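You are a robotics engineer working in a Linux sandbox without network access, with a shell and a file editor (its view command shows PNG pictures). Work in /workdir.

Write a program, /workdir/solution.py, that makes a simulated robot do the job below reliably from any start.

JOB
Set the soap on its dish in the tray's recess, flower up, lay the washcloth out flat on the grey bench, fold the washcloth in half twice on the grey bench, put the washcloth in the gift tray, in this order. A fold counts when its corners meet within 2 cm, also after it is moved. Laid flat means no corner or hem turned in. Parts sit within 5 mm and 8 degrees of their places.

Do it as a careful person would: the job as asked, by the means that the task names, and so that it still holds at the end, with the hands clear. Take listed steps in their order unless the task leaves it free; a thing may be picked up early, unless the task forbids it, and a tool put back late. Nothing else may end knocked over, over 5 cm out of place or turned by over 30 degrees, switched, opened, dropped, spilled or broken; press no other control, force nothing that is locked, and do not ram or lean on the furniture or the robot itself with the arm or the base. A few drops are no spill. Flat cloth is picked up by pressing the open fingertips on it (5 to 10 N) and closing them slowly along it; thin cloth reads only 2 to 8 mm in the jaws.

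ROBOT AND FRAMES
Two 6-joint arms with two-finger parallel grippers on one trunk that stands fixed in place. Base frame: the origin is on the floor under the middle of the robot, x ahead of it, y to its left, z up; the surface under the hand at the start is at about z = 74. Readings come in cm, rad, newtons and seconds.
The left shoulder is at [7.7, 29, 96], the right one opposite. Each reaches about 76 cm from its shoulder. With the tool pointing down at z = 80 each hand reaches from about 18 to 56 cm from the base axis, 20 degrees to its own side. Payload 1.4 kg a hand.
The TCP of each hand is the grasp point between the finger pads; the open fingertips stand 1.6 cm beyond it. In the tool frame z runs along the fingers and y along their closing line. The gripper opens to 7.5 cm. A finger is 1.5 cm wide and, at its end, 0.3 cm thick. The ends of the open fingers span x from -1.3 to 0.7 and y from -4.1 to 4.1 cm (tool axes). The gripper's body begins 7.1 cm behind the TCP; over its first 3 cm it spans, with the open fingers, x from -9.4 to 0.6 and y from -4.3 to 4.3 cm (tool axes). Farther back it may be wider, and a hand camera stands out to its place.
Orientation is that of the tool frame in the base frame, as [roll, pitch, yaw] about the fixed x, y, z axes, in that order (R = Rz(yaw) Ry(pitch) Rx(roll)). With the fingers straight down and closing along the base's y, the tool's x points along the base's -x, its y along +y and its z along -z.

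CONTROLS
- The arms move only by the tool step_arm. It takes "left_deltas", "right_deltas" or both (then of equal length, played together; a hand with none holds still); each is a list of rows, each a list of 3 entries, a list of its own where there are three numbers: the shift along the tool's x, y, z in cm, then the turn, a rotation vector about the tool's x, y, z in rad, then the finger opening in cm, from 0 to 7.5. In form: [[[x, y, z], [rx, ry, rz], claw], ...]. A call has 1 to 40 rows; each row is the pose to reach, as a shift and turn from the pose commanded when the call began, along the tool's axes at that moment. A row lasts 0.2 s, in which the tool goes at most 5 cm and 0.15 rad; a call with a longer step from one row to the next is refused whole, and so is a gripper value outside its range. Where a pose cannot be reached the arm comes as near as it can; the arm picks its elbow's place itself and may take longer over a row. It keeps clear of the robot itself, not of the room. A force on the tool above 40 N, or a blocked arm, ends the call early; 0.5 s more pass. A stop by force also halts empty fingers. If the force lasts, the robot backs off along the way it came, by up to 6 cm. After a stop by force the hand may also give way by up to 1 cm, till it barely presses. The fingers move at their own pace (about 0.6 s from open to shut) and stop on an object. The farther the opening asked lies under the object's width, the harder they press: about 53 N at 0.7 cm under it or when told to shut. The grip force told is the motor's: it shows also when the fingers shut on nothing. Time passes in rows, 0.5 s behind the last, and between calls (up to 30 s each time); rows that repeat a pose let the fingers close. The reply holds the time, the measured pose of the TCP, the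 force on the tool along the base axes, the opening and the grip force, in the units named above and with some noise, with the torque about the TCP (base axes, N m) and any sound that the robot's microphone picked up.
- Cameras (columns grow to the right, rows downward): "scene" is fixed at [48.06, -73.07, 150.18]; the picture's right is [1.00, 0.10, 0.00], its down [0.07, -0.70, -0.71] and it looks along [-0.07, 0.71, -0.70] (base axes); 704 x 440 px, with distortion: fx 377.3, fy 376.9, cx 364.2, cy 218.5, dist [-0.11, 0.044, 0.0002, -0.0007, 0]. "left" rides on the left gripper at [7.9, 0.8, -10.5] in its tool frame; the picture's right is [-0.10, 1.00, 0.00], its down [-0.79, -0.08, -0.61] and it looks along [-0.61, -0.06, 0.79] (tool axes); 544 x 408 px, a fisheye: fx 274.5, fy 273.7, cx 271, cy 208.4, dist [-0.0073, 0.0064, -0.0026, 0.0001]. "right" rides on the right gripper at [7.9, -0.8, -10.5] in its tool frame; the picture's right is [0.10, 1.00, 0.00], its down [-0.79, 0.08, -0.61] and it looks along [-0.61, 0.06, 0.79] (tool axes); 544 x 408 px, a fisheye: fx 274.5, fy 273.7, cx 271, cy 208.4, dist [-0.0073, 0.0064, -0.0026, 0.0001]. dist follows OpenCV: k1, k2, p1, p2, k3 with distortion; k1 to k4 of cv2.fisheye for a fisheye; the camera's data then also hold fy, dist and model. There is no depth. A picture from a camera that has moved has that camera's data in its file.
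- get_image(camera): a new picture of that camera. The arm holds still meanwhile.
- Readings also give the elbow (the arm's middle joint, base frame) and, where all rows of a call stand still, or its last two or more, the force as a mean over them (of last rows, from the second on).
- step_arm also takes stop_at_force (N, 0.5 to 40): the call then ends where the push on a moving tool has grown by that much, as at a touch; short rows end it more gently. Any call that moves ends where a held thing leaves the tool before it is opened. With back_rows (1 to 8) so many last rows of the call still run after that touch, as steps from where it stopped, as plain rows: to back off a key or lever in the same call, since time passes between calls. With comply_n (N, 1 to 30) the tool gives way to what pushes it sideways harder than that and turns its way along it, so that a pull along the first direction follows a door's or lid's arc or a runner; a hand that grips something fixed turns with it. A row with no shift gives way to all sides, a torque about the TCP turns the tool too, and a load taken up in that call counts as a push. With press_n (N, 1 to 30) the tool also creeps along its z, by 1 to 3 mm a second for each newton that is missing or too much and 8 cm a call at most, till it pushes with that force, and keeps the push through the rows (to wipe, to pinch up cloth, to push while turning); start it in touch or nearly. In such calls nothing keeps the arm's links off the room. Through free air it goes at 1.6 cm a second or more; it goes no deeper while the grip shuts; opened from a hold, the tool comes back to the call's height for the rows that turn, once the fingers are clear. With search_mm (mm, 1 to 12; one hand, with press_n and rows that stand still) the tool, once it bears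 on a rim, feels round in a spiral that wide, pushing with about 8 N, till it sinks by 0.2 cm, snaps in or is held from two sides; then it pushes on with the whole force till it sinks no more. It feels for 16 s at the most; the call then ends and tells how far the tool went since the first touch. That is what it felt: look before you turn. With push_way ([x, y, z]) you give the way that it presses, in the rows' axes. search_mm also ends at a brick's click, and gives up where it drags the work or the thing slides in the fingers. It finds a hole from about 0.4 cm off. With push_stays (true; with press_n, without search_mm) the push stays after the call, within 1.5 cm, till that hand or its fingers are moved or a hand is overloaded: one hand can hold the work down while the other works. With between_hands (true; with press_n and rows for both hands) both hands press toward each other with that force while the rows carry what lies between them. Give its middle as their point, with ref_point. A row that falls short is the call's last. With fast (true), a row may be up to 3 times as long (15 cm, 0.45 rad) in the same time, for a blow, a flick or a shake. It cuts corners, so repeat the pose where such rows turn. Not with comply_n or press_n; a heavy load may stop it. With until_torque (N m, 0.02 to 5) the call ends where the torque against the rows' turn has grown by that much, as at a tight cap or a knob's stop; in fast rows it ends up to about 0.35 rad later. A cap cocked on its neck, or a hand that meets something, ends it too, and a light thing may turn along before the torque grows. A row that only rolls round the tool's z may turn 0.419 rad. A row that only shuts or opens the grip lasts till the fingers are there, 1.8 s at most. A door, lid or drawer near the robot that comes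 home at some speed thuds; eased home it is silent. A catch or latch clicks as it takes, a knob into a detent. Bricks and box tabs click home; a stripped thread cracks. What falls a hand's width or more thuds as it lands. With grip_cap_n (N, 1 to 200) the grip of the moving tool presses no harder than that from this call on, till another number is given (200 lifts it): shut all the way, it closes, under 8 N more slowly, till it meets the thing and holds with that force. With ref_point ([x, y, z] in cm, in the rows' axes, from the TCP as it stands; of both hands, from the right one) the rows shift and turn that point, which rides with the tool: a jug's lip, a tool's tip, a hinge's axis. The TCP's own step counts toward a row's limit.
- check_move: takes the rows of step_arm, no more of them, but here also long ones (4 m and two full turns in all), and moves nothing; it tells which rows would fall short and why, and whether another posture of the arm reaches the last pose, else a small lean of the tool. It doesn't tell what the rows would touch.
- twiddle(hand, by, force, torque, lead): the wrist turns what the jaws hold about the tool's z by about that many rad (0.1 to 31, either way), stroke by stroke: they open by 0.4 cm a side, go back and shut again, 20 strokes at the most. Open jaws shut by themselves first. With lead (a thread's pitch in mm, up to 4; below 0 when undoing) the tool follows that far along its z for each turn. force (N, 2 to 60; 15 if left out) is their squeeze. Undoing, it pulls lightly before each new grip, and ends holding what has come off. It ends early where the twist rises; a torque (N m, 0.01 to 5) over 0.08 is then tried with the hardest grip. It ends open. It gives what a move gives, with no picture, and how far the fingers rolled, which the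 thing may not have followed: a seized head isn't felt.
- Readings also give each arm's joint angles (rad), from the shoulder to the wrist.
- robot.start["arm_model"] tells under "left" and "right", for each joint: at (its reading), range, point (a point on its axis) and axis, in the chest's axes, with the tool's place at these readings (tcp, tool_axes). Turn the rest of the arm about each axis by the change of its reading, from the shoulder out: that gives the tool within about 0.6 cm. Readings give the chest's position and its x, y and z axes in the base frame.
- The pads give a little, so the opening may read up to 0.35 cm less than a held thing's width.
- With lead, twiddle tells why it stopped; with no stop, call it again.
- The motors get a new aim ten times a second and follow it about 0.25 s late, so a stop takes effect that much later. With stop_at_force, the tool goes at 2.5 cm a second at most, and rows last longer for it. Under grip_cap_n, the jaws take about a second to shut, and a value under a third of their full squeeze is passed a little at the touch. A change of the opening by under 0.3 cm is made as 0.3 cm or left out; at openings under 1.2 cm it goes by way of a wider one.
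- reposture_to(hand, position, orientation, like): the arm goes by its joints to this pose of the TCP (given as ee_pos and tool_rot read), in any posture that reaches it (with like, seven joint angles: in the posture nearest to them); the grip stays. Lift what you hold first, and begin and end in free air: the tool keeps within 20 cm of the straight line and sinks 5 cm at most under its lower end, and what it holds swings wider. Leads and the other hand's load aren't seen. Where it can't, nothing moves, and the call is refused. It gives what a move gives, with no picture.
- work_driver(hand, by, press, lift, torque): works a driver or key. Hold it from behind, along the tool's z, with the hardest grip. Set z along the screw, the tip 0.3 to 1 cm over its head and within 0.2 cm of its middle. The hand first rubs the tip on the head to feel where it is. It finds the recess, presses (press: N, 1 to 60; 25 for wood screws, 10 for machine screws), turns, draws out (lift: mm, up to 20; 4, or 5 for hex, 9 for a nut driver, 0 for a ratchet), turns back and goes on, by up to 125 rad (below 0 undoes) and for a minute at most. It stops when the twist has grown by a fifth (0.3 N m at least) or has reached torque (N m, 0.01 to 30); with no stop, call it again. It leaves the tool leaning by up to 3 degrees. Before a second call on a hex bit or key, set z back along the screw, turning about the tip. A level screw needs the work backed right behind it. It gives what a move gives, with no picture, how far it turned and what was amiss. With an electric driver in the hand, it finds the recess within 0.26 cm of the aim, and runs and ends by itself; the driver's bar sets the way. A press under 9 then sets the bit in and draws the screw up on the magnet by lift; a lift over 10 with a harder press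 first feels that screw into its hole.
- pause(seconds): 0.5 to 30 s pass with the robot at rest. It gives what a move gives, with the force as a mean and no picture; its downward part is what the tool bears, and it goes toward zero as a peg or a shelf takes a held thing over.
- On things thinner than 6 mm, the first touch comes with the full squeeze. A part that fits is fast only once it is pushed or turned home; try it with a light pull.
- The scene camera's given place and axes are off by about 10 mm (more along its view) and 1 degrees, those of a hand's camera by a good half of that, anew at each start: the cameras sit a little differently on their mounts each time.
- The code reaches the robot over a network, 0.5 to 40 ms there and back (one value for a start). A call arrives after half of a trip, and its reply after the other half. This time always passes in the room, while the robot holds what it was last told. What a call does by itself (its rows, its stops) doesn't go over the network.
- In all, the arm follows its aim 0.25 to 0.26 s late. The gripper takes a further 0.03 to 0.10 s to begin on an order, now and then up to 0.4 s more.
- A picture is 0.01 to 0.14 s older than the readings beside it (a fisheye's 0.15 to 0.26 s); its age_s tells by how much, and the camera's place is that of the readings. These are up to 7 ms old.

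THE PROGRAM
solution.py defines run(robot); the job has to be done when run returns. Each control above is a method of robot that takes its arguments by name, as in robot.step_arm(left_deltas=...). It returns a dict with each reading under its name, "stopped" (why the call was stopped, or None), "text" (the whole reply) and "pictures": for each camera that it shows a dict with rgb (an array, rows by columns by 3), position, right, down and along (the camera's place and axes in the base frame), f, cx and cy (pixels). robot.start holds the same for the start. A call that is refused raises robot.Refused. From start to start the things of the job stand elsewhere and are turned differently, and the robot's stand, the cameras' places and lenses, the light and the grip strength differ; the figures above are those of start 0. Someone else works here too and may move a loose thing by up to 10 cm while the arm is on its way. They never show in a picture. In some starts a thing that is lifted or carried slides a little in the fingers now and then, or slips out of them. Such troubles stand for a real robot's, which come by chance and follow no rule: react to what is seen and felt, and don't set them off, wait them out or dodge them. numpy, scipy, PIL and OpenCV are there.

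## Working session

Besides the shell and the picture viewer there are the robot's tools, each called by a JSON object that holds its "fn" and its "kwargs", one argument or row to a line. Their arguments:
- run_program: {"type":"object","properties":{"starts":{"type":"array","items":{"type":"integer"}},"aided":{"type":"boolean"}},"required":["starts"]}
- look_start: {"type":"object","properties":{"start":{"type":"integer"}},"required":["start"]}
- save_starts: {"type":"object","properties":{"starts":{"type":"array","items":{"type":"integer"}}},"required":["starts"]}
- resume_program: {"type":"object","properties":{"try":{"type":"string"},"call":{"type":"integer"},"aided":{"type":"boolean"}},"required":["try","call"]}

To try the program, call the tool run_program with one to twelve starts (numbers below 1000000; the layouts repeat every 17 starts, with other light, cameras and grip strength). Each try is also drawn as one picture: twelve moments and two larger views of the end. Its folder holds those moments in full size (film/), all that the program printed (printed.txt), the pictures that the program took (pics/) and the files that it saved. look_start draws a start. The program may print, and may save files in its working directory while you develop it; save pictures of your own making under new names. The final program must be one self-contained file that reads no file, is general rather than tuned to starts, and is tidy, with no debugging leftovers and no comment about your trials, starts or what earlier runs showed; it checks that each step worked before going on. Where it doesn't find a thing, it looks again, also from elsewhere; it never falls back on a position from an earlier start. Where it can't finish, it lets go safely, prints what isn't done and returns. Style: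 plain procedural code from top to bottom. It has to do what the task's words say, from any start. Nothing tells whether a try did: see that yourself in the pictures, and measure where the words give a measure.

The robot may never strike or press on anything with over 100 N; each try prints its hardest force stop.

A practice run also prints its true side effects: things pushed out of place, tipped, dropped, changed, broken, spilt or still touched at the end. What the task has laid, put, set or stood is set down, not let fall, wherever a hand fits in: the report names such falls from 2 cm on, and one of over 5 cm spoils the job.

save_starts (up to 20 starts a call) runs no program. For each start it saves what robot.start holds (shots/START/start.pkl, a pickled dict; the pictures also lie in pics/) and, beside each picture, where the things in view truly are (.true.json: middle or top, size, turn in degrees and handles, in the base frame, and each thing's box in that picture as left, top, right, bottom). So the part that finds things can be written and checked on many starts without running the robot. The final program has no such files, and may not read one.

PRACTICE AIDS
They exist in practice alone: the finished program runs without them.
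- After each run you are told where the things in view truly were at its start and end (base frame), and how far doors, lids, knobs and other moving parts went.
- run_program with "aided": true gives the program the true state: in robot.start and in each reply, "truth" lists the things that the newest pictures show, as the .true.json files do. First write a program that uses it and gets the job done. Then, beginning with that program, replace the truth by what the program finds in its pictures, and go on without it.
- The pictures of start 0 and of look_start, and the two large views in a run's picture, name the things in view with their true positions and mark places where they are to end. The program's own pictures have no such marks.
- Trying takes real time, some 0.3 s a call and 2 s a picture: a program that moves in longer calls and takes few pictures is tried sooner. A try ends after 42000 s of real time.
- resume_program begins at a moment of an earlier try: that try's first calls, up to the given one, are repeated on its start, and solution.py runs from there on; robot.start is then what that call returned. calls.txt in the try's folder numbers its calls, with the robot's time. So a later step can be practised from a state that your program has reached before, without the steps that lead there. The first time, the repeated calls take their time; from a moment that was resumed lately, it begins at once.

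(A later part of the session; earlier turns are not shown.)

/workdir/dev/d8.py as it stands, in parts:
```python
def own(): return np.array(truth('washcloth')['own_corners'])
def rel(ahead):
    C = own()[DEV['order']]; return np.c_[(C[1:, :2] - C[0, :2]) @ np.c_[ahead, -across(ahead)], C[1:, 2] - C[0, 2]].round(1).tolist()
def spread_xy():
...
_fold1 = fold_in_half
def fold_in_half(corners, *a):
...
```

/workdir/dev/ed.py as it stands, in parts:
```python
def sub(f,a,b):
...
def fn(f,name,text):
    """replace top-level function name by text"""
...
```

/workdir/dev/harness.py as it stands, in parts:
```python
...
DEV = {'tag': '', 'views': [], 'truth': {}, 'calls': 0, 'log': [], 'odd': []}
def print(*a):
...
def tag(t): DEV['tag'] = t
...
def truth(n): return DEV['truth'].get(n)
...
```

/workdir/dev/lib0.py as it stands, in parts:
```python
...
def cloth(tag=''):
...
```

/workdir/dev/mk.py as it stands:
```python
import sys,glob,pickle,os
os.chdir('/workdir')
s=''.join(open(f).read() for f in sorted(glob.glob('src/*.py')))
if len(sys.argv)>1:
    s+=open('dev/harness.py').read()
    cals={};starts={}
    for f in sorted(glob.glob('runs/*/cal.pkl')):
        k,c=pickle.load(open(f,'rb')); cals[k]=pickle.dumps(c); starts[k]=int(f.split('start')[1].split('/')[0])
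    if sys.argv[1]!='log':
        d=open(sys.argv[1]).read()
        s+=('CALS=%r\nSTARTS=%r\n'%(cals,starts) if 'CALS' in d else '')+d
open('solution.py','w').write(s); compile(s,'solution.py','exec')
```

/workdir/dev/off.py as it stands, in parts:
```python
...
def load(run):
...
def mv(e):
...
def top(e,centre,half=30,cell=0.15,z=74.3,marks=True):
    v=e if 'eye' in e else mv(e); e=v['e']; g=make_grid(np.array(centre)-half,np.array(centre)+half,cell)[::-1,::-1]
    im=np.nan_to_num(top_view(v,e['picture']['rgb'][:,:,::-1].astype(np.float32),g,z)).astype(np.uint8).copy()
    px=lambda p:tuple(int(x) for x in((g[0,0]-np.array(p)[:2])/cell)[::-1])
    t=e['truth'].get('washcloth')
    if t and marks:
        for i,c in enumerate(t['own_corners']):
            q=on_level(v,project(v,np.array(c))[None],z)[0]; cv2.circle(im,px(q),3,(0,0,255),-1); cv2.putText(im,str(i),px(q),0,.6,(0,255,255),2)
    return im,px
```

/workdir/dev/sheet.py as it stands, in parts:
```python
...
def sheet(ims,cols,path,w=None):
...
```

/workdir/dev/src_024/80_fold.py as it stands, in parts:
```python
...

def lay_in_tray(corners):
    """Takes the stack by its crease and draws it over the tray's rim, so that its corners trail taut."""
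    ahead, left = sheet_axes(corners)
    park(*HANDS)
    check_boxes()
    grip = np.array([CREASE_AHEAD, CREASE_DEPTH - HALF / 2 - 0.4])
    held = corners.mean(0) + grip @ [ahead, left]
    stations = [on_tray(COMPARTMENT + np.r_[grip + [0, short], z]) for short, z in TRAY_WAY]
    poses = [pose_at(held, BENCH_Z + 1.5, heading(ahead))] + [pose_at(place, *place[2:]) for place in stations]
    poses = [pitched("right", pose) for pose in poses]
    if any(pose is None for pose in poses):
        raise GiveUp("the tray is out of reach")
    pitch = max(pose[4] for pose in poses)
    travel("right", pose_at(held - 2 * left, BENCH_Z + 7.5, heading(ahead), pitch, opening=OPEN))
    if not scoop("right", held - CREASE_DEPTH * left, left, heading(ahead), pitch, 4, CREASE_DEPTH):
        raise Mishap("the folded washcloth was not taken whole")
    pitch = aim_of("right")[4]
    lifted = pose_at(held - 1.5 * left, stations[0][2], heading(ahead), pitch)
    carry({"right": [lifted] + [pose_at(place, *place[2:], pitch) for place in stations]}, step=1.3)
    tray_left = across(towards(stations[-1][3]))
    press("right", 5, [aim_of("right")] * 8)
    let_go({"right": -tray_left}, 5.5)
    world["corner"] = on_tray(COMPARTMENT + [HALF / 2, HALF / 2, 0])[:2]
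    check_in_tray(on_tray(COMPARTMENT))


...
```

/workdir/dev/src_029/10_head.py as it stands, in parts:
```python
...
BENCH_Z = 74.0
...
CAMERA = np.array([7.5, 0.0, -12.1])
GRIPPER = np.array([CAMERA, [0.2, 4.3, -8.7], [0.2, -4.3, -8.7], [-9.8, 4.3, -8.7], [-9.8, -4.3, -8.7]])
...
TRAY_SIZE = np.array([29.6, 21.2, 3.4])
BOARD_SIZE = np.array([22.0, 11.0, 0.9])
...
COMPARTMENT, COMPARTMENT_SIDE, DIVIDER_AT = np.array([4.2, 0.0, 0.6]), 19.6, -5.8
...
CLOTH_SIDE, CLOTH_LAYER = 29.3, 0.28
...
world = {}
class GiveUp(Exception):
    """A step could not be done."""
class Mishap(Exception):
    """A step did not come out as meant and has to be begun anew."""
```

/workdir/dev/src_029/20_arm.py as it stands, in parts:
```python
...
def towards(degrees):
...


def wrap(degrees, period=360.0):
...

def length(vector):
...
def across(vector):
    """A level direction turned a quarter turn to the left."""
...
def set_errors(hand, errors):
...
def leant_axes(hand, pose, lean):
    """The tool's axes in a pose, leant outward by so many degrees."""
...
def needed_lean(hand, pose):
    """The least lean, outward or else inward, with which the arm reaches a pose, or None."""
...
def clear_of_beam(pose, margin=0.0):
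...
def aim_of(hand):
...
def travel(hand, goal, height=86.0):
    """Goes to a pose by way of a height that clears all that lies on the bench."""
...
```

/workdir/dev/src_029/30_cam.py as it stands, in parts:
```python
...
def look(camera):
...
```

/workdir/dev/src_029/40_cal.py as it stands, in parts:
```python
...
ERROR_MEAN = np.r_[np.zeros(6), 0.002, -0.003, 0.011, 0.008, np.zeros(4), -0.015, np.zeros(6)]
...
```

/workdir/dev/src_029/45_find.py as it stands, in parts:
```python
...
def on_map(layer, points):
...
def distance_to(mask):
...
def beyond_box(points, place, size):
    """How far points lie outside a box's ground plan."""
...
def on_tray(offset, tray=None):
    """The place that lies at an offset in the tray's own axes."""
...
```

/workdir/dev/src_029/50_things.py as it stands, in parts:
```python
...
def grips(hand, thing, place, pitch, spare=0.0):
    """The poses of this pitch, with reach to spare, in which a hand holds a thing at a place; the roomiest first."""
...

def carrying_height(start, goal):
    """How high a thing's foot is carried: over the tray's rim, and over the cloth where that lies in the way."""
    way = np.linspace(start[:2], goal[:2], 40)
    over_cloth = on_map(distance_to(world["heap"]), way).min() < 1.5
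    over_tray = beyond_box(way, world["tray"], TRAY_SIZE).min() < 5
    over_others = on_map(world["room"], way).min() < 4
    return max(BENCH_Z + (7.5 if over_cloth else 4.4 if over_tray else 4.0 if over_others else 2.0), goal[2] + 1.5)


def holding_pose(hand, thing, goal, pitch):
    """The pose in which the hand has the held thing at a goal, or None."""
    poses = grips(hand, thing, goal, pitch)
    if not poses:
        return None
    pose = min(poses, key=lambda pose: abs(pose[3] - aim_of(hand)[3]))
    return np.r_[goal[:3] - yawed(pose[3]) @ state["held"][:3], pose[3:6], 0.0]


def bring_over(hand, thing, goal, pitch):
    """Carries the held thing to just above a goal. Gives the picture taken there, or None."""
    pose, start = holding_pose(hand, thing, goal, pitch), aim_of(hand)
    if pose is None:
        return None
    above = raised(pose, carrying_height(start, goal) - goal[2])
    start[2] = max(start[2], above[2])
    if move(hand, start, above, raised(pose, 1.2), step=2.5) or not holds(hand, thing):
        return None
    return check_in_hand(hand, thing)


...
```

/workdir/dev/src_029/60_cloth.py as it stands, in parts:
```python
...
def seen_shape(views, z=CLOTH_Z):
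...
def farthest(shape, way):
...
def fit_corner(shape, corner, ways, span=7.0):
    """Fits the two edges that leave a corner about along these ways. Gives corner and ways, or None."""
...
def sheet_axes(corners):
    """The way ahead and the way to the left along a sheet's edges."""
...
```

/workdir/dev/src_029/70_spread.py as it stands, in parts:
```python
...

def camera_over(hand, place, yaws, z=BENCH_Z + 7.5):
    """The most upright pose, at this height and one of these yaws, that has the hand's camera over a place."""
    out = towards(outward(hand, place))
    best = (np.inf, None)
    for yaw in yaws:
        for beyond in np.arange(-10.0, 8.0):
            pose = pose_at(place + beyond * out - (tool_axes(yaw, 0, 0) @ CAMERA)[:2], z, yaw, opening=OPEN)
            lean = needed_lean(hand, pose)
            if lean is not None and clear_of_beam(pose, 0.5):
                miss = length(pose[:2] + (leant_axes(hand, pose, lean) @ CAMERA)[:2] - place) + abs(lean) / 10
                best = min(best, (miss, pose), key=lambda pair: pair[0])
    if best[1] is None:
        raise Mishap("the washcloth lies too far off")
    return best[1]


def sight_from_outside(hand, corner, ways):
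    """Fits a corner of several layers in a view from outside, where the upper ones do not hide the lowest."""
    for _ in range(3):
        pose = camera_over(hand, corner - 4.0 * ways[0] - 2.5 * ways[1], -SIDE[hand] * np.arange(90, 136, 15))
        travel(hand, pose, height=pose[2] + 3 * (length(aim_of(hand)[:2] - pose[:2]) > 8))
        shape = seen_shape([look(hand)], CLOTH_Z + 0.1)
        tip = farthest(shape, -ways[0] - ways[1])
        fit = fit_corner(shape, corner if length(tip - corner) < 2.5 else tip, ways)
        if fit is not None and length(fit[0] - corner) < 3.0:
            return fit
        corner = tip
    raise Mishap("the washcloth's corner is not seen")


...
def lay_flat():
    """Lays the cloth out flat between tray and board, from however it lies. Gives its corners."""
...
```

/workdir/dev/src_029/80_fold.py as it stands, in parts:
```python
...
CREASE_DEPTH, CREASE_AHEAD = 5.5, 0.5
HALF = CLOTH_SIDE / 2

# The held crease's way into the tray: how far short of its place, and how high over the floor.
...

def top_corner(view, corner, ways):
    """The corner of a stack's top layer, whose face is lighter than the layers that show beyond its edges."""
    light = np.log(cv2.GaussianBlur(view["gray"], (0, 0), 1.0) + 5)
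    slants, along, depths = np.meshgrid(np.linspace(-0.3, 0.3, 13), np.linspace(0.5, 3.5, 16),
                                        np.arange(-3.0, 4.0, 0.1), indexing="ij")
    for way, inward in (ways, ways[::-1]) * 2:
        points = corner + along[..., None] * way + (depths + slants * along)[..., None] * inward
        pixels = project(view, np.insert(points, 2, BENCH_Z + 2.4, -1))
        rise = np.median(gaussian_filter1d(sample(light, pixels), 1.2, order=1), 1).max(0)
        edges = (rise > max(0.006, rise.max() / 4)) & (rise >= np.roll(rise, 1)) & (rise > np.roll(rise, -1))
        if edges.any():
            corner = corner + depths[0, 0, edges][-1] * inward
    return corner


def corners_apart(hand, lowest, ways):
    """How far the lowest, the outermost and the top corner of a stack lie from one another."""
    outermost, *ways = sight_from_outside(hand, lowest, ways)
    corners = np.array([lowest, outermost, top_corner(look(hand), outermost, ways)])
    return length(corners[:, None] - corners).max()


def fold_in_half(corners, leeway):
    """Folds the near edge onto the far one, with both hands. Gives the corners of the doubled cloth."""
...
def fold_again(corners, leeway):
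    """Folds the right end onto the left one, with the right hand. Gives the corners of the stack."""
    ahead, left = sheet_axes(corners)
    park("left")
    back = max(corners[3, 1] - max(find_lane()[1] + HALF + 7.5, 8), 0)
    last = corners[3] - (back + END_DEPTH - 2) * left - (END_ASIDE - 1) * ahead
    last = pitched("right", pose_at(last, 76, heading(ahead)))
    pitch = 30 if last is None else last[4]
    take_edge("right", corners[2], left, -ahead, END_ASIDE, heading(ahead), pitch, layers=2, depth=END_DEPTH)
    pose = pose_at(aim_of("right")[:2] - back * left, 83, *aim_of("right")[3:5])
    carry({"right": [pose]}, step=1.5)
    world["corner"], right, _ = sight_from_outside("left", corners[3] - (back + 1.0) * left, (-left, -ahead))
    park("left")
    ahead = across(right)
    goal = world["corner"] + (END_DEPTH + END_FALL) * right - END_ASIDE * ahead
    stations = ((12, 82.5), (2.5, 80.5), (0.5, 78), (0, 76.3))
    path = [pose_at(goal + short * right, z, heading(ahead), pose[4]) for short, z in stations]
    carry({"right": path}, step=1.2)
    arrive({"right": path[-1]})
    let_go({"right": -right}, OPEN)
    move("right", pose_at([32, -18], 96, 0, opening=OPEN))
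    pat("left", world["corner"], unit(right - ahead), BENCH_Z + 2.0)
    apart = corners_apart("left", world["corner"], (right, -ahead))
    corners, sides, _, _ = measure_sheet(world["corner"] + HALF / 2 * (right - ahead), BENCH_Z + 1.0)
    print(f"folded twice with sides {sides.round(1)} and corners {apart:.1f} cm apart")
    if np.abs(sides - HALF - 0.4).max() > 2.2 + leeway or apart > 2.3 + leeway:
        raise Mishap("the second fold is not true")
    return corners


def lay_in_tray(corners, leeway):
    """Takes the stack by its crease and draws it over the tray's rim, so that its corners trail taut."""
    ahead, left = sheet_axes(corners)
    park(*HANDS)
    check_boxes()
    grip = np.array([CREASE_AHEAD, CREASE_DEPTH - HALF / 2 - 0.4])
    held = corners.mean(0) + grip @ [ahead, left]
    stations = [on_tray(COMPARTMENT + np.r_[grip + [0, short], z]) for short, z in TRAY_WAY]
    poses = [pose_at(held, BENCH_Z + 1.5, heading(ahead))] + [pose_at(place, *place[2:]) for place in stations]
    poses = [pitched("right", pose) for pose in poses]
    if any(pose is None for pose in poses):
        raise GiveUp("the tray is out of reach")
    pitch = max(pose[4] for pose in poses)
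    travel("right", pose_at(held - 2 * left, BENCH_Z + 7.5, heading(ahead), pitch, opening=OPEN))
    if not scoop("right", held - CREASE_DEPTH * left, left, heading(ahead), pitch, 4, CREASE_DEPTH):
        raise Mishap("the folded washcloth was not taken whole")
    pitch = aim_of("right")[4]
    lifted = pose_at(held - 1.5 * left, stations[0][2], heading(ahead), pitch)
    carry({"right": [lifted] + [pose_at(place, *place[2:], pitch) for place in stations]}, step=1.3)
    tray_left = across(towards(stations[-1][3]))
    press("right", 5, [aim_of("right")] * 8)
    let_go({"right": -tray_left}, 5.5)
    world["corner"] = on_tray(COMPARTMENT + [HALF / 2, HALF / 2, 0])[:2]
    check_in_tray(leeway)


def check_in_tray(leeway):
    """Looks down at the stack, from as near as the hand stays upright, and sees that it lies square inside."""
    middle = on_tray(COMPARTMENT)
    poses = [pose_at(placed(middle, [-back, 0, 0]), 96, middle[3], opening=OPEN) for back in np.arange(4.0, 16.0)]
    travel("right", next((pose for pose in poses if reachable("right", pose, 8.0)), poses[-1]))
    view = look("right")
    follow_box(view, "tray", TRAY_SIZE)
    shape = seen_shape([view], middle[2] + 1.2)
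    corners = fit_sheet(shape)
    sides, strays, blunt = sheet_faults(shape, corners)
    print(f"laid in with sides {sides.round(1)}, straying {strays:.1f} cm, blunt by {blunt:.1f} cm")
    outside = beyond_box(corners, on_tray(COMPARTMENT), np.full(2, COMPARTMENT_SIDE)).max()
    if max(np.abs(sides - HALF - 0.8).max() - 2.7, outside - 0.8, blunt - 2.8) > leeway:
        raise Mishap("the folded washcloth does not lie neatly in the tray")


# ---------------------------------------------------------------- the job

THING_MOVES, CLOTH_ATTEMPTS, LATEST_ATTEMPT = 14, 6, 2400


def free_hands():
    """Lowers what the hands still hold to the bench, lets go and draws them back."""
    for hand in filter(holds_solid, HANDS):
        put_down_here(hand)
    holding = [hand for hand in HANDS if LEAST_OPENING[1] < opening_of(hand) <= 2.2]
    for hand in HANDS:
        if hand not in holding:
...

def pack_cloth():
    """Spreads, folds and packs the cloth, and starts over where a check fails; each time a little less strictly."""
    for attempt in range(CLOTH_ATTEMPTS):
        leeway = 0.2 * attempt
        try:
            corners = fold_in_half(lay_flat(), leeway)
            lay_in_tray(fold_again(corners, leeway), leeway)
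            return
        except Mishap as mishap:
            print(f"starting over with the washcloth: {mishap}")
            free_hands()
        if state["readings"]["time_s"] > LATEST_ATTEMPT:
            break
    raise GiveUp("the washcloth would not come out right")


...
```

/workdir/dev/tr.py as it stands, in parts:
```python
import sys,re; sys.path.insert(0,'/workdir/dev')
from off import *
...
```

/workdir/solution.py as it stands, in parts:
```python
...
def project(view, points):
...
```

View /workdir/viz/a.png

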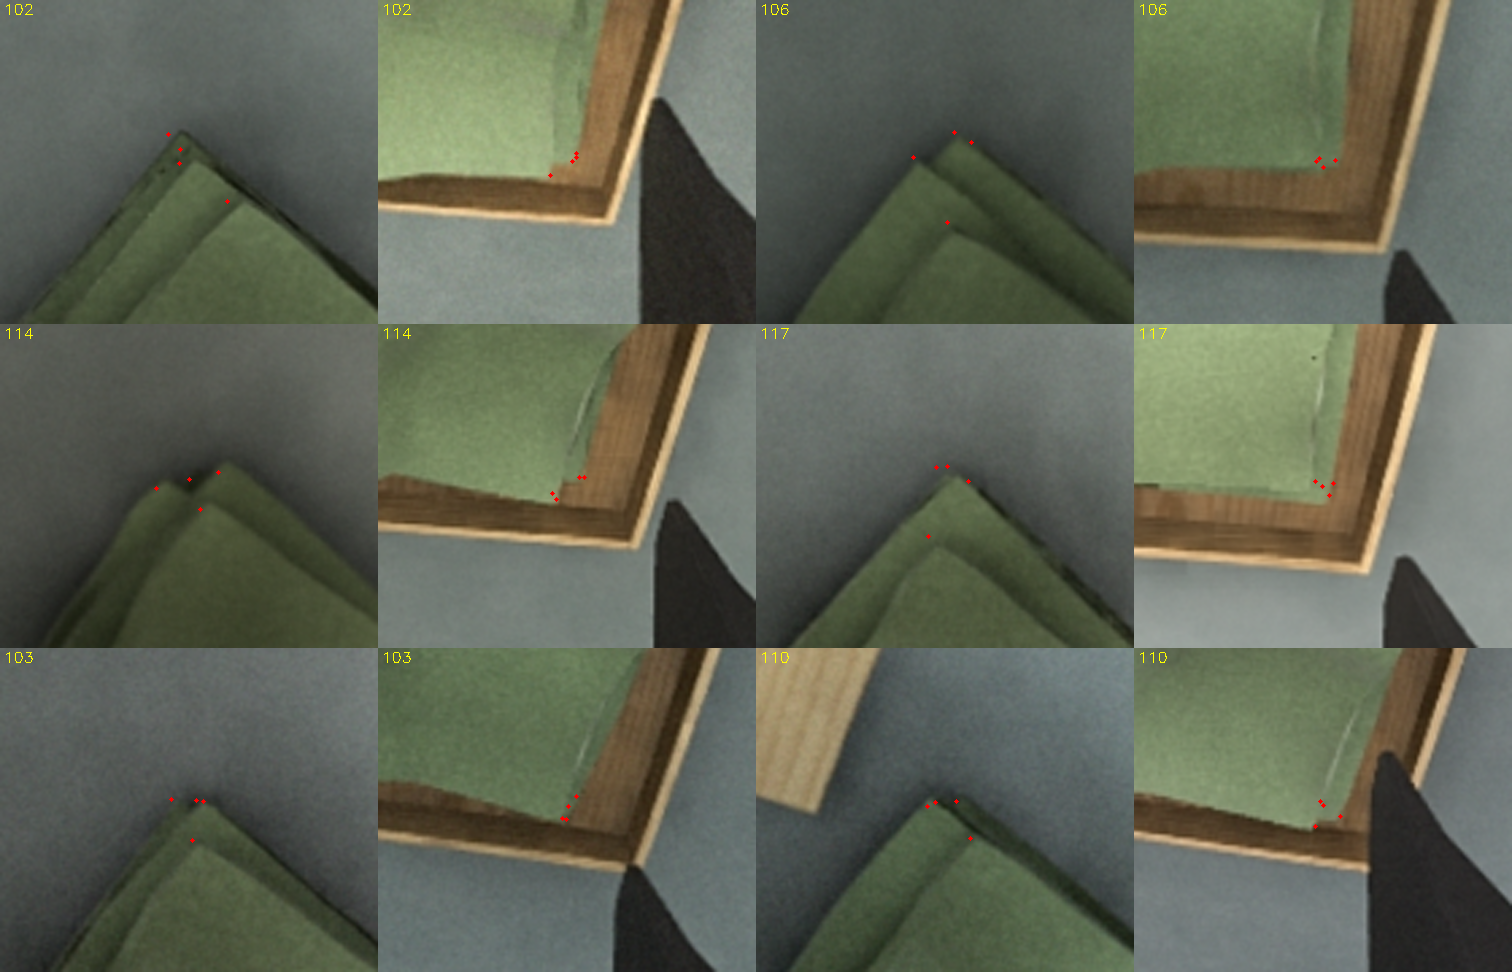

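```bash
cd /workdir; cat > /tmp/e1.py <<'E'
import sys; sys.path.insert(0,'/workdir/dev')
from ed import *
sub('70_spread.py','def camera_over(hand, place, yaws, z=BENCH_Z + 7.5):','def camera_over(hand, place, yaws, z):')
fn('70_spread.py','sight_from_outside','''
def sight_from_outside(hand, corner, ways, floor=BENCH_Z):
    """Fits a corner of several layers in a view from outside, where the upper ones do not hide the lowest."""
    yaws = np.sign(ways[0][1]) * np.arange(90, 136, 15)
    z = floor + (7.5 if floor == BENCH_Z else 9.0)
    for _ in range(3):
        pose = camera_over(hand, corner - 4.0 * ways[0] - 2.5 * ways[1], yaws, z)
        travel(hand, pose, height=z + 3 * (length(aim_of(hand)[:2] - pose[:2]) > 8))
        shape = seen_shape([look(hand)], floor + CLOTH_LAYER + 0.1)
        tip = farthest(shape, -ways[0] - ways[1])
        fit = fit_corner(shape, corner if length(tip - corner) < 2.5 else tip, ways)
        if fit is not None and length(fit[0] - corner) < 3.0:
            return fit
        corner = tip
    raise Mishap("the washcloth's corner is not seen")
''')
sub('80_fold.py','def top_corner(view, corner, ways):','def top_corner(view, corner, ways, floor):')
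sub('80_fold.py','np.insert(points, 2, BENCH_Z + 2.4, -1)','np.insert(points, 2, floor + STACK_HEIGHT, -1)')
sub('80_fold.py','HALF = CLOTH_SIDE / 2\n','HALF, STACK_HEIGHT, CORNERS_WITHIN = CLOTH_SIDE / 2, 2.4, 1.9\n')
fn('80_fold.py','corners_apart','''
def stack_corners(hand, corner, ways, floor):
    """The outermost and the top corner of a stack, where all four of the cloth's corners lie."""
    outermost, *ways = sight_from_outside(hand, corner, ways, floor)
    return outermost, top_corner(look(hand), outermost, ways, floor)


def widest_gap(*points):
    return length(np.array(points)[:, None] - points).max()
''')
sub('80_fold.py','''    apart = corners_apart("left", world["corner"], (right, -ahead))
''','''    outermost, top = stack_corners("left", world["corner"], (right, -ahead), BENCH_Z)
    apart, world["overhang"] = widest_gap(world["corner"], outermost, top), (top - world["corner"]) @ ahead
''')
sub('80_fold.py','or apart > 2.3 + leeway:','or apart > CORNERS_WITHIN + 0.1 + leeway:')
sub('80_fold.py','def lay_in_tray(corners, leeway):','def lay_in_tray(corners):')
sub('80_fold.py','''[:2]
    check_in_tray(leeway)
''','''[:2]
''')
sub('80_fold.py','''        raise Mishap("the folded washcloth does not lie neatly in the tray")
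''','''        raise Mishap("the folded washcloth does not lie neatly in the tray")
    return corners


def check_corners(corners, leeway):
    """Sees that the corners still meet. One that the top layer overhangs is taken to lie as it did on the bench."""
    ahead, left = sheet_axes(corners)
    outermost, top = stack_corners("right", corners[3], (-left, -ahead), on_tray(COMPARTMENT)[2])
    hidden = outermost + ((top - outermost) @ ahead - max(world["overhang"], 0)) * ahead
    apart = widest_gap(outermost, top, hidden)
    print(f"in the tray the corners lie {apart:.1f} cm apart")
    if apart > CORNERS_WITHIN + leeway:
        raise Mishap("the washcloth's corners have come apart")
''')
sub('80_fold.py','THING_MOVES, CLOTH_ATTEMPTS, LATEST_ATTEMPT = 14, 6, 2400','THING_MOVES = 14\nLEEWAYS = (0.0, 0.0, 0.1, 0.2, 0.4, 2.0)')
fn('80_fold.py','pack_cloth','''
def pack_cloth():
    """Spreads, folds and packs the cloth. Where a check fails it starts over, later on less strict with the folds."""
    for leeway in LEEWAYS:
        try:
            corners = fold_in_half(lay_flat(), leeway)
            lay_in_tray(fold_again(corners, leeway))
            check_corners(check_in_tray(min(leeway, 0.4)), min(leeway, 0.1))
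            return
        except Mishap as mishap:
            print(f"the washcloth has to be done anew: {mishap}")
            free_hands()
    raise GiveUp("the washcloth would not come out right")
''')
sub('50_things.py','''def holding_pose(hand, thing, goal, pitch):
    """The pose in which the hand has the held thing at a goal, or None."""
    poses = grips(hand, thing, goal, pitch)
''','''def holding_pose(hand, thing, goal, pitch, spare=0.0):
    """The pose in which the hand has the held thing at a goal, if it can with reach to spare, or None."""
    poses = grips(hand, thing, goal, pitch, spare) or grips(hand, thing, goal, pitch)
''')
sub('50_things.py','pose, start = holding_pose(hand, thing, goal, pitch), aim_of(hand)','pose, start = holding_pose(hand, thing, goal, pitch, spare=0.5), aim_of(hand)')
fn('50_things.py','carrying_height','''
def carrying_height(start, goal):
    """How high a thing's foot is carried: low, but over what lies in the way."""
    way = np.linspace(start[:2], goal[:2], 40)
    obstacles = ((7.5, on_map(distance_to(world["heap"]), way).min() < 1.5),
                 (4.4, beyond_box(way, world["tray"], TRAY_SIZE).min() < 5),
                 (4.0, on_map(world["room"], way).min() < 4),
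                 (2.9, world["board"] is not None and beyond_box(way, world["board"], BOARD_SIZE).min() < 5))
    return max(BENCH_Z + max((height for height, met in obstacles if met), default=2.0), goal[2] + 1.5)
''')
E
python3 /tmp/e1.py; grep -n "camera_over\|corners_apart\|LATEST\|CLOTH_ATT" src/*.py
cat > /tmp/t1.py <<'E'
import sys; sys.path.insert(0,'/workdir/dev')
from off import *
import json
V=load('025_start102')
set_errors('right',ERROR_MEAN)
for s in range(17):
    t=json.load(open(glob.glob(f'shots/{s}/pics/*scene.true.json')[0]))
    t=t['things'] if isinstance(t,dict) else t
    t=[x for x in t if 'tray' in x['name']][0]
    out=[]
    for d in ([0,0],[-7,7],[7,0],[0,10]):
        tray=np.r_[np.array(t['centre'][:2])+d,74,wrap(t['yaw'],180)]; world['tray']=tray
        c=on_tray(COMPARTMENT+[7.3,7.3,0])[:2]; ahead=towards(tray[3]); left=across(ahead)
        try:
            p=camera_over('right',c+4*left+2.5*ahead,-np.arange(90,136,15),83.6); lean=needed_lean('right',p); ax=leant_axes('right',p,lean); cam=p[:3]+ax@CAMERA
            low=(p[:3]+np.r_[GRIPPER,[[0,4,0],[0,-4,0]]]@ax.T)[:,2].min()
            out.append(f"y{p[3]:.0f} l{lean:.0f} {np.r_[(cam[:2]-c)@np.c_[ahead,left],cam[2]-74.6].round(0)} {low:.0f}")
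        except Mishap as e: out.append('none')
    print(s,' | '.join(out))
E
python3 /tmp/t1.py
```

```text
src/70_spread.py:55:def camera_over(hand, place, yaws, z):
src/70_spread.py:76:        pose = camera_over(hand, corner - 4.0 * ways[0] - 2.5 * ways[1], yaws, z)
0 y-105 l44 [ 0.  4. 19.] 81 | y-105 l20 [ 2.  4. 21.] 82 | y-105 l58 [-5.  3. 17.] 80 | y-105 l45 [-0.  4. 20.] 81
1 y-105 l0 [ 2.  4. 21.] 84 | y-90 l0 [ 2.  4. 21.] 84 | y-105 l25 [ 2.  5. 21.] 82 | y-105 l0 [ 2.  4. 21.] 84
2 y-90 l0 [ 3.  4. 21.] 84 | y-90 l0 [ 3.  4. 21.] 84 | y-105 l1 [ 2.  4. 21.] 84 | y-90 l0 [ 3.  4. 21.] 84
3 y-120 l6 [ 2.  4. 21.] 83 | y-105 l0 [ 2.  4. 21.] 84 | y-120 l28 [ 0.  4. 21.] 82 | y-105 l16 [ 2.  4. 21.] 83
4 y-105 l19 [ 2.  4. 21.] 82 | y-90 l7 [ 2.  4. 21.] 83 | y-105 l43 [ 0.  4. 20.] 81 | y-90 l37 [ 2.  4. 20.] 81
5 y-105 l10 [ 2.  4. 21.] 83 | y-90 l0 [ 2.  4. 21.] 84 | y-105 l36 [ 2.  5. 20.] 81 | y-105 l11 [ 2.  4. 22.] 83
6 y-120 l34 [ 2.  5. 21.] 82 | y-105 l15 [ 2.  4. 21.] 83 | y-120 l49 [-3.  5. 20.] 81 | y-105 l41 [ 1.  5. 20.] 81
7 y-105 l0 [ 3.  4. 21.] 84 | y-90 l0 [ 3.  4. 21.] 84 | y-105 l20 [ 2.  4. 21.] 82 | y-90 l14 [ 2.  4. 21.] 83
8 y-120 l2 [ 2.  4. 21.] 84 | y-90 l0 [ 2.  4. 21.] 84 | y-120 l23 [ 1.  5. 22.] 82 | y-105 l14 [ 3.  4. 21.] 83
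9 y-120 l0 [ 3.  4. 21.] 84 | y-90 l0 [ 3.  4. 21.] 84 | y-120 l7 [ 2.  4. 21.] 83 | y-105 l0 [ 3.  4. 21.] 84
10 y-105 l0 [ 2.  4. 21.] 84 | y-90 l0 [ 2.  4. 21.] 84 | y-105 l19 [ 2.  4. 21.] 82 | y-90 l6 [ 2.  4. 21.] 83
11 y-120 l0 [ 2.  4. 21.] 84 | y-90 l0 [ 2.  4. 21.] 84 | y-120 l20 [ 2.  4. 22.] 82 | y-105 l2 [ 2.  4. 21.] 83
12 y-105 l34 [ 2.  5. 20.] 81 | y-105 l6 [ 2.  4. 21.] 83 | y-105 l55 [-2.  4. 18.] 80 | y-105 l34 [ 1.  4. 21.] 82
13 y-105 l4 [ 3.  4. 21.] 83 | y-90 l0 [ 3.  4. 21.] 84 | y-105 l30 [ 2.  5. 20.] 82 | y-105 l4 [ 3.  4. 21.] 83
14 y-105 l15 [ 2.  4. 21.] 83 | y-105 l0 [ 3.  4. 21.] 84 | y-105 l41 [ 1.  5. 19.] 81 | y-105 l15 [ 2.  4. 22.] 83
15 y-120 l6 [ 2.  4. 21.] 83 | y-105 l0 [ 3.  4. 21.] 84 | y-120 l21 [-1.  3. 22.] 82 | y-105 l19 [ 2.  4. 21.] 82
16 y-105 l15 [ 2.  4. 21.] 83 | y-90 l4 [ 3.  4. 21.] 83 | y-105 l40 [ 1.  4. 20.] 81 | y-90 l31 [ 2.  4. 21.] 82
```

```bash
cd /workdir; cat > /tmp/e2.py <<'E'
import sys; sys.path.insert(0,'/workdir/dev')
from ed import *
sub('70_spread.py','if lean is not None and clear_of_beam(pose, 0.5):','if lean is not None and lean < 35 and clear_of_beam(pose, 0.5):')
E
python3 /tmp/e2.py; python3 /tmp/t1.py | cut -c1-150 | sed -n '1p;5p;7p;13p'
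cp dev/d8.py dev/d10.py; cat >> dev/d10.py <<'E'
_stack = stack_corners
def stack_corners(hand, corner, ways, floor):
    DEV['stack'].append('stack_corners'); tag('stack_' + hand)
    try: r = _stack(hand, corner, ways, floor)
    finally: DEV['stack'].pop()
    DEV['views'][-1]['args'] = (corner, ways, floor, r); DEV['views'][-1]['order'] = DEV['order']
    A = own()[DEV['order'][0], :2]; print('STACK', hand, 'outer', ((r[0] - A) @ np.c_[-ways[1], ways[0]]).round(1), 'top', ((r[1] - A) @ np.c_[-ways[1], ways[0]]).round(1), 'true', rel(-ways[1]), spread_xy())
    for a, b in ((8, 3), (-2, -2)):
        try:
            travel(hand, camera_over(hand, r[0] - a * ways[0] - b * ways[1], -np.arange(90, 136, 15), aim_of(hand)[2]), height=aim_of(hand)[2]); tag('extra_%s_%d' % (hand, a)); look(hand)
        except Mishap as m: print('extra', m)
    return r
_cc = check_corners
def check_corners(*a):
    _cc(*a)
    if not DEV.get('forced'):
        DEV['forced'] = True; raise Mishap('FORCED')
_fh = free_hands
def free_hands():
    if DEV.get('order') and truth('washcloth')['centre'][1] < world['tray'][1] + 10: DEV['forced'] = True
    _fh()
E
python3 dev/mk.py dev/d10.py
```

```text
0 y-105 l33 [-2.  4. 20.] 81 | y-105 l20 [ 2.  4. 21.] 82 | y-105 l34 [-8.  2. 20.] 81 | y-105 l34 [-2.  3. 21.] 82
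4 y-105 l19 [ 2.  4. 21.] 82 | y-90 l7 [ 2.  4. 21.] 83 | y-105 l33 [-1.  3. 21.] 82 | y-90 l34 [ 1.  4. 20.] 81
6 y-120 l34 [ 2.  5. 21.] 82 | y-105 l15 [ 2.  4. 21.] 83 | y-120 l35 [-5.  5. 21.] 82 | y-105 l33 [-1.  5. 21.] 82
12 y-105 l34 [ 2.  5. 20.] 81 | y-105 l6 [ 2.  4. 21.] 83 | y-105 l35 [-5.  3. 20.] 81 | y-105 l34 [ 1.  4. 21.] 82
```

{"fn": "run_program", "kwargs": {
  "starts": [309,408],
  "aided": true
}}

```text
start 309: the program ran to its end; ended at 906 s after 554 calls; force stops 0; side effects: none; picture: runs/030_start309/film.png
truly, at the start (base frame, cm): wooden gift tray middle [47.1, -32.5, 75.7], turned 165.0 degrees; soap dish middle [45.6, 32.5, 76.1], turned -3.0 degrees; round soap middle [30.7, 21.0, 75.2], turned -85.0 degrees; washcloth middle [42.7, -4.7, 76.4], its own corners [[45.6, 1.1, 74.3], [36.8, -4.0, 74.3], [39.1, -19.0, 75.8], [48.8, 1.6, 74.3]], 31% lying open; grey bench top [63.5, -3.5, 74.0], turned -90.0 degrees; gift tray top [51.2, -33.6, 74.6], turned 165.0 degrees; dish board middle [45.3, 27.5, 74.4], turned -93.0 degrees
truly, at the end (base frame, cm): wooden gift tray middle [47.1, -32.4, 75.7], turned 165.0 degrees; soap dish middle [37.4, -29.6, 78.0], turned -15.0 degrees; round soap middle [37.3, -29.7, 79.9], turned -77.0 degrees; washcloth middle [51.3, -33.0, 75.9], its own corners [[60.0, -28.3, 75.5], [59.9, -28.1, 74.9], [60.3, -29.5, 76.9], [59.9, -28.0, 76.0]], 26% lying open; grey bench top [63.5, -3.5, 74.0], turned -90.0 degrees; gift tray top [51.2, -33.5, 74.6], turned 165.0 degrees; dish board middle [45.3, 27.5, 74.4], turned -93.0 degrees

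start 408: the program ran to its end; ended at 1160 s after 696 calls; force stops 0; side effects: none; picture: runs/030_start408/film.png
truly, at the start (base frame, cm): wooden gift tray middle [55.9, -31.4, 75.7], turned 173.0 degrees; soap dish middle [54.0, 34.5, 76.1], turned -3.0 degrees; round soap middle [48.8, 8.3, 75.2], turned -11.0 degrees; washcloth middle [52.7, -4.7, 76.4], its own corners [[55.6, 1.1, 74.3], [46.8, -4.0, 74.3], [49.0, -19.6, 75.3], [58.9, 1.4, 74.3]], 31% lying open; grey bench top [73.5, -3.5, 74.0], turned -90.0 degrees; gift tray top [60.1, -31.9, 74.6], turned 173.0 degrees; dish board middle [53.7, 29.5, 74.4], turned -93.0 degrees
truly, at the end (base frame, cm): wooden gift tray middle [55.9, -31.5, 75.7], turned 173.0 degrees; soap dish middle [45.8, -30.2, 78.0], turned 173.0 degrees; round soap middle [45.6, -30.2, 79.9], turned -10.0 degrees; washcloth middle [61.1, -31.8, 75.9], its own corners [[69.6, -25.8, 75.1], [68.0, -25.3, 74.9], [69.2, -26.7, 76.5], [68.9, -25.3, 76.1]], 26% lying open; grey bench top [73.5, -3.5, 74.0], turned -90.0 degrees; gift tray top [60.1, -32.0, 74.6], turned 173.0 degrees; dish board middle [53.7, 29.5, 74.4], turned -93.0 degrees
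```

```bash
cd /workdir; for s in 309 408; do echo == $s; grep -E "trails|next corner|laid out|folded|laid in|FOLD|INTRAY|STACK|anew|starting over|Trace|Error|STOPPED|stopped|done|corners lie|extra|ODD" runs/030_start$s/out.txt | cut -c1-200; done
```

```text
== 309
[276 #200] the cloth trails 34.8 cm
[302 #213] the next corner makes 94 degrees, 24.3 cm from the held one
[336 #232] laid out with sides [29.9 29.2 30.  26.3], straying 2.9 cm, blunt by 0.5 cm
[384 #258] laid out with sides [29.9 29.8 29.5 29.9], straying 0.7 cm, blunt by 0.4 cm
[440 #291] folded once with sides [14.8 30.1 14.6 30.7], straying 0.4 cm, blunt by 0.6 cm
[440 #291] FOLD1 [-0.7  0.4  1. ] [0.  1.1 0.9]
[499 #320] STACK left outer [ 0.2 -0. ] top [0.6 1.2] true [[-0.7, -0.3, 0.7], [0.1, 0.0, 1.4], [0.5, 1.1, 2.0]] 1.84
[504 #327] ODD fold_again>measure_sheet left hand out of reach, approached as far as the arm can: row 1 (row 1: the arm would meet the other arm; short by 0.7 cm and 0.0 rad)
[511 #332] folded twice with sides [16.4 14.6 16.  15.2] and corners 1.3 cm apart
[511 #332] FOLDED [[-0.7, -0.3, 0.7], [0.1, -0.0, 1.4], [0.5, 1.1, 2.0]] spread 1.84
[543 #345] INTRAY [[-0.7, -0.1, 0.6], [0.1, -0.2, 1.3], [0.7, 1.1, 2.0]] spread 1.8 at [-0.2  0.9] top 78.4
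[545 #348] laid in with sides [16.8 14.8 15.7 15.5], straying 0.9 cm, blunt by 1.2 cm
[552 #353] STACK right outer [0.2 0.1] top [1.  1.1] true [[-0.7, -0.1, 0.6], [0.1, -0.3, 1.3], [0.8, 1.0, 2.0]] 1.8
[557 #359] in the tray the corners lie 1.3 cm apart
[557 #359] the washcloth has to be done anew: FORCED
[606 #382] the cloth trails 34.5 cm
[632 #395] the next corner makes 92 degrees, 25.9 cm from the held one
[666 #414] laid out with sides [29.7 28.9 29.3 29.9], straying 0.5 cm, blunt by 0.5 cm
[714 #440] laid out with sides [30.1 29.6 29.3 30. ], straying 0.8 cm, blunt by 0.5 cm
[770 #474] folded once with sides [14.8 30.1 14.6 30.1], straying 0.5 cm, blunt by 0.5 cm
[770 #474] FOLD1 [-0.1 -0.1  0.8] [-0.3  0.7  1.2]
[830 #503] STACK left outer [ 0.1 -0.2] top [0.4 1.4] true [[-0.2, 0.1, 0.6], [-0.5, -0.4, 1.1], [0.2, 1.2, 2.0]] 1.75
[843 #515] folded twice with sides [15.2 15.  15.9 15.9] and corners 1.6 cm apart
[843 #515] FOLDED [[-0.2, 0.1, 0.6], [-0.5, -0.4, 1.1], [0.2, 1.2, 2.0]] spread 1.75
[874 #528] INTRAY [[0.1, 0.2, 0.6], [-0.0, -0.1, 1.1], [0.8, 1.2, 2.0]] spread 1.55 at [-0.2  0.9] top 78.6
[877 #531] laid in with sides [16.2 14.9 15.9 15.2], straying 1.0 cm, blunt by 1.3 cm
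[886 #539] STACK right outer [ 0.8 -0. ] top [1.1 1.3] true [[0.2, 0.2, 0.6], [-0.0, -0.1, 1.1], [0.8, 1.2, 2.0]] 1.55
[892 #545] in the tray the corners lie 1.3 cm apart
[906 #554] all done
== 408
[283 #194] the cloth trails 34.5 cm
[320 #214] the next corner makes 94 degrees, 25.7 cm from the held one
[361 #239] laid out with sides [29.2 27.6 25.7 29.9], straying 2.0 cm, blunt by 0.5 cm
[414 #271] laid out with sides [29.6 28.3 28.6 30.4], straying 2.1 cm, blunt by 0.5 cm
[469 #303] laid out with sides [29.6 30.2 30.  30.3], straying 0.8 cm, blunt by 0.6 cm
[533 #344] folded once with sides [15.1 31.  14.8 30.7], straying 0.4 cm, blunt by 0.7 cm
[533 #344] FOLD1 [-0.2  0.3  1. ] [0.  0.7 0.9]
[598 #376] STACK left outer [ 0.2 -0.3] top [0.4 1.5] true [[-0.2, -0.2, 0.5], [-0.3, -0.0, 1.2], [0.2, 1.5, 2.2]] 1.75
[610 #388] folded twice with sides [16.5 15.2 16.1 15.5] and corners 1.8 cm apart
[610 #388] FOLDED [[-0.2, -0.2, 0.5], [-0.3, 0.0, 1.2], [0.2, 1.5, 2.2]] spread 1.75
[642 #401] INTRAY [[-0.1, -0.3, 0.5], [-0.3, -0.3, 1.1], [0.1, 1.1, 2.2]] spread 1.43 at [0.3 0.1] top 78.4
[646 #404] laid in with sides [16.8 14.4 17.2 14.7], straying 0.8 cm, blunt by 1.1 cm
[652 #409] STACK right outer [ 1.4 -0.5] top [1.  0.6] true [[-0.1, -0.3, 0.5], [-0.3, -0.3, 1.1], [0.1, 1.1, 2.2]] 1.43
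[657 #415] in the tray the corners lie 1.2 cm apart
[657 #415] the washcloth has to be done anew: FORCED
[705 #441] the cloth trails 13.3 cm
[769 #473] the cloth trails 23.3 cm
[834 #506] the cloth trails 34.1 cm
[871 #527] the next corner makes 88 degrees, 26.1 cm from the held one
[906 #546] laid out with sides [29.2 28.9 30.  30. ], straying 0.7 cm, blunt by 0.4 cm
[961 #578] laid out with sides [29.3 29.7 29.9 29.9], straying 0.6 cm, blunt by 0.4 cm
[1024 #618] folded once with sides [15.1 30.3 14.8 30.1], straying 0.7 cm, blunt by 0.8 cm
[1024 #618] FOLD1 [ 1.8 -0.3  0.2] [0.5 1.  0.3]
[1087 #648] STACK left outer [ 2.2 -0.3] top [1.4 0.8] true [[1.7, -0.0, 0.2], [1.0, -0.1, 1.1], [1.0, 1.1, 1.7]] 1.75
[1099 #660] folded twice with sides [15.1 15.  16.  15.6] and corners 1.3 cm apart
[1099 #660] FOLDED [[1.7, 0.2, 0.2], [1.0, -0.0, 1.1], [0.9, 1.2, 1.7]] spread 1.75
[1131 #673] INTRAY [[1.6, 0.3, 0.2], [0.9, -0.1, 1.2], [1.4, 1.2, 1.6]] spread 1.84 at [0.5 0.2] top 78.9
[1134 #676] laid in with sides [15.9 15.  16.8 15. ], straying 0.9 cm, blunt by 1.3 cm
[1141 #681] STACK right outer [ 2.9 -0.4] top [2.2 0.7] true [[1.7, 0.3, 0.2], [0.9, -0.1, 1.2], [1.4, 1.2, 1.6]] 1.84
[1145 #687] in the tray the corners lie 1.3 cm apart
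[1160 #696] all done
```

```bash
cd /workdir; python3 dev/mk.py; for r in 024_start0 025_start102 029_start301; do grep -h "^HEM_FALL\|^END_DEPTH\|^CREASE_DEPTH\|goal = world\[.corner.\]" runs/$r/solution.py; echo; done
cat > /tmp/t3.py <<'E'
import sys; sys.path.insert(0,'/workdir/dev')
from off import *
ims=[]
for run in ['030_start309','030_start408']:
    V=load(run)
    for k,e in enumerate(V):
      if 'args' in e:
       for e in (e,V[k+1]):
        v=mv(e); C=np.array(e['truth']['washcloth']['own_corners']); p=project(v,C); m=p.mean(0).astype(int)
        im=cv2.copyMakeBorder(e['picture']['rgb'][:,:,::-1],100,100,100,100,0)[m[1]+45:m[1]+165,m[0]+30:m[0]+170]
        im=cv2.resize(im,None,fx=2.7,fy=2.7,interpolation=cv2.INTER_CUBIC)
        for q in p: cv2.circle(im,tuple(((q-m+[70,55])*2.7).astype(int).tolist()),2,(0,0,255),-1)
        cv2.putText(im,run[9:]+e['tag'][-14:],(3,14),0,.5,(0,255,255),1); ims.append(im)
sheet(ims,4,'viz/a.png')
E
python3 /tmp/t3.py
```

```text
HEM_FALL, FIRST_SKEW = 0.8, 0.7
END_DEPTH, END_ASIDE, END_FALL = 4.6, 6.5, 0.0
CREASE_DEPTH, CREASE_AHEAD = 5.5, 0.5
    goal = world["corner"] + (END_DEPTH + END_FALL) * right - END_ASIDE * ahead

HEM_FALL, FIRST_SKEW = {"left": 0.65, "right": 1.05}, 0.7
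END_DEPTH, END_ASIDE, END_FALL = 4.6, 6.5, -0.25
CREASE_DEPTH, CREASE_AHEAD = 5.5, 0.5
    goal = world["corner"] + (END_DEPTH + END_FALL) * right - END_ASIDE * ahead

HEM_FALL, FIRST_SKEW = {"left": 0.85, "right": 1.35}, 0.7
END_DEPTH, END_ASIDE, END_FALL = 4.6, 6.5, -0.5
CREASE_DEPTH, CREASE_AHEAD = 5.5, 0.5
    goal = world["corner"] + (END_DEPTH + END_FALL) * right - END_ASIDE * ahead
```

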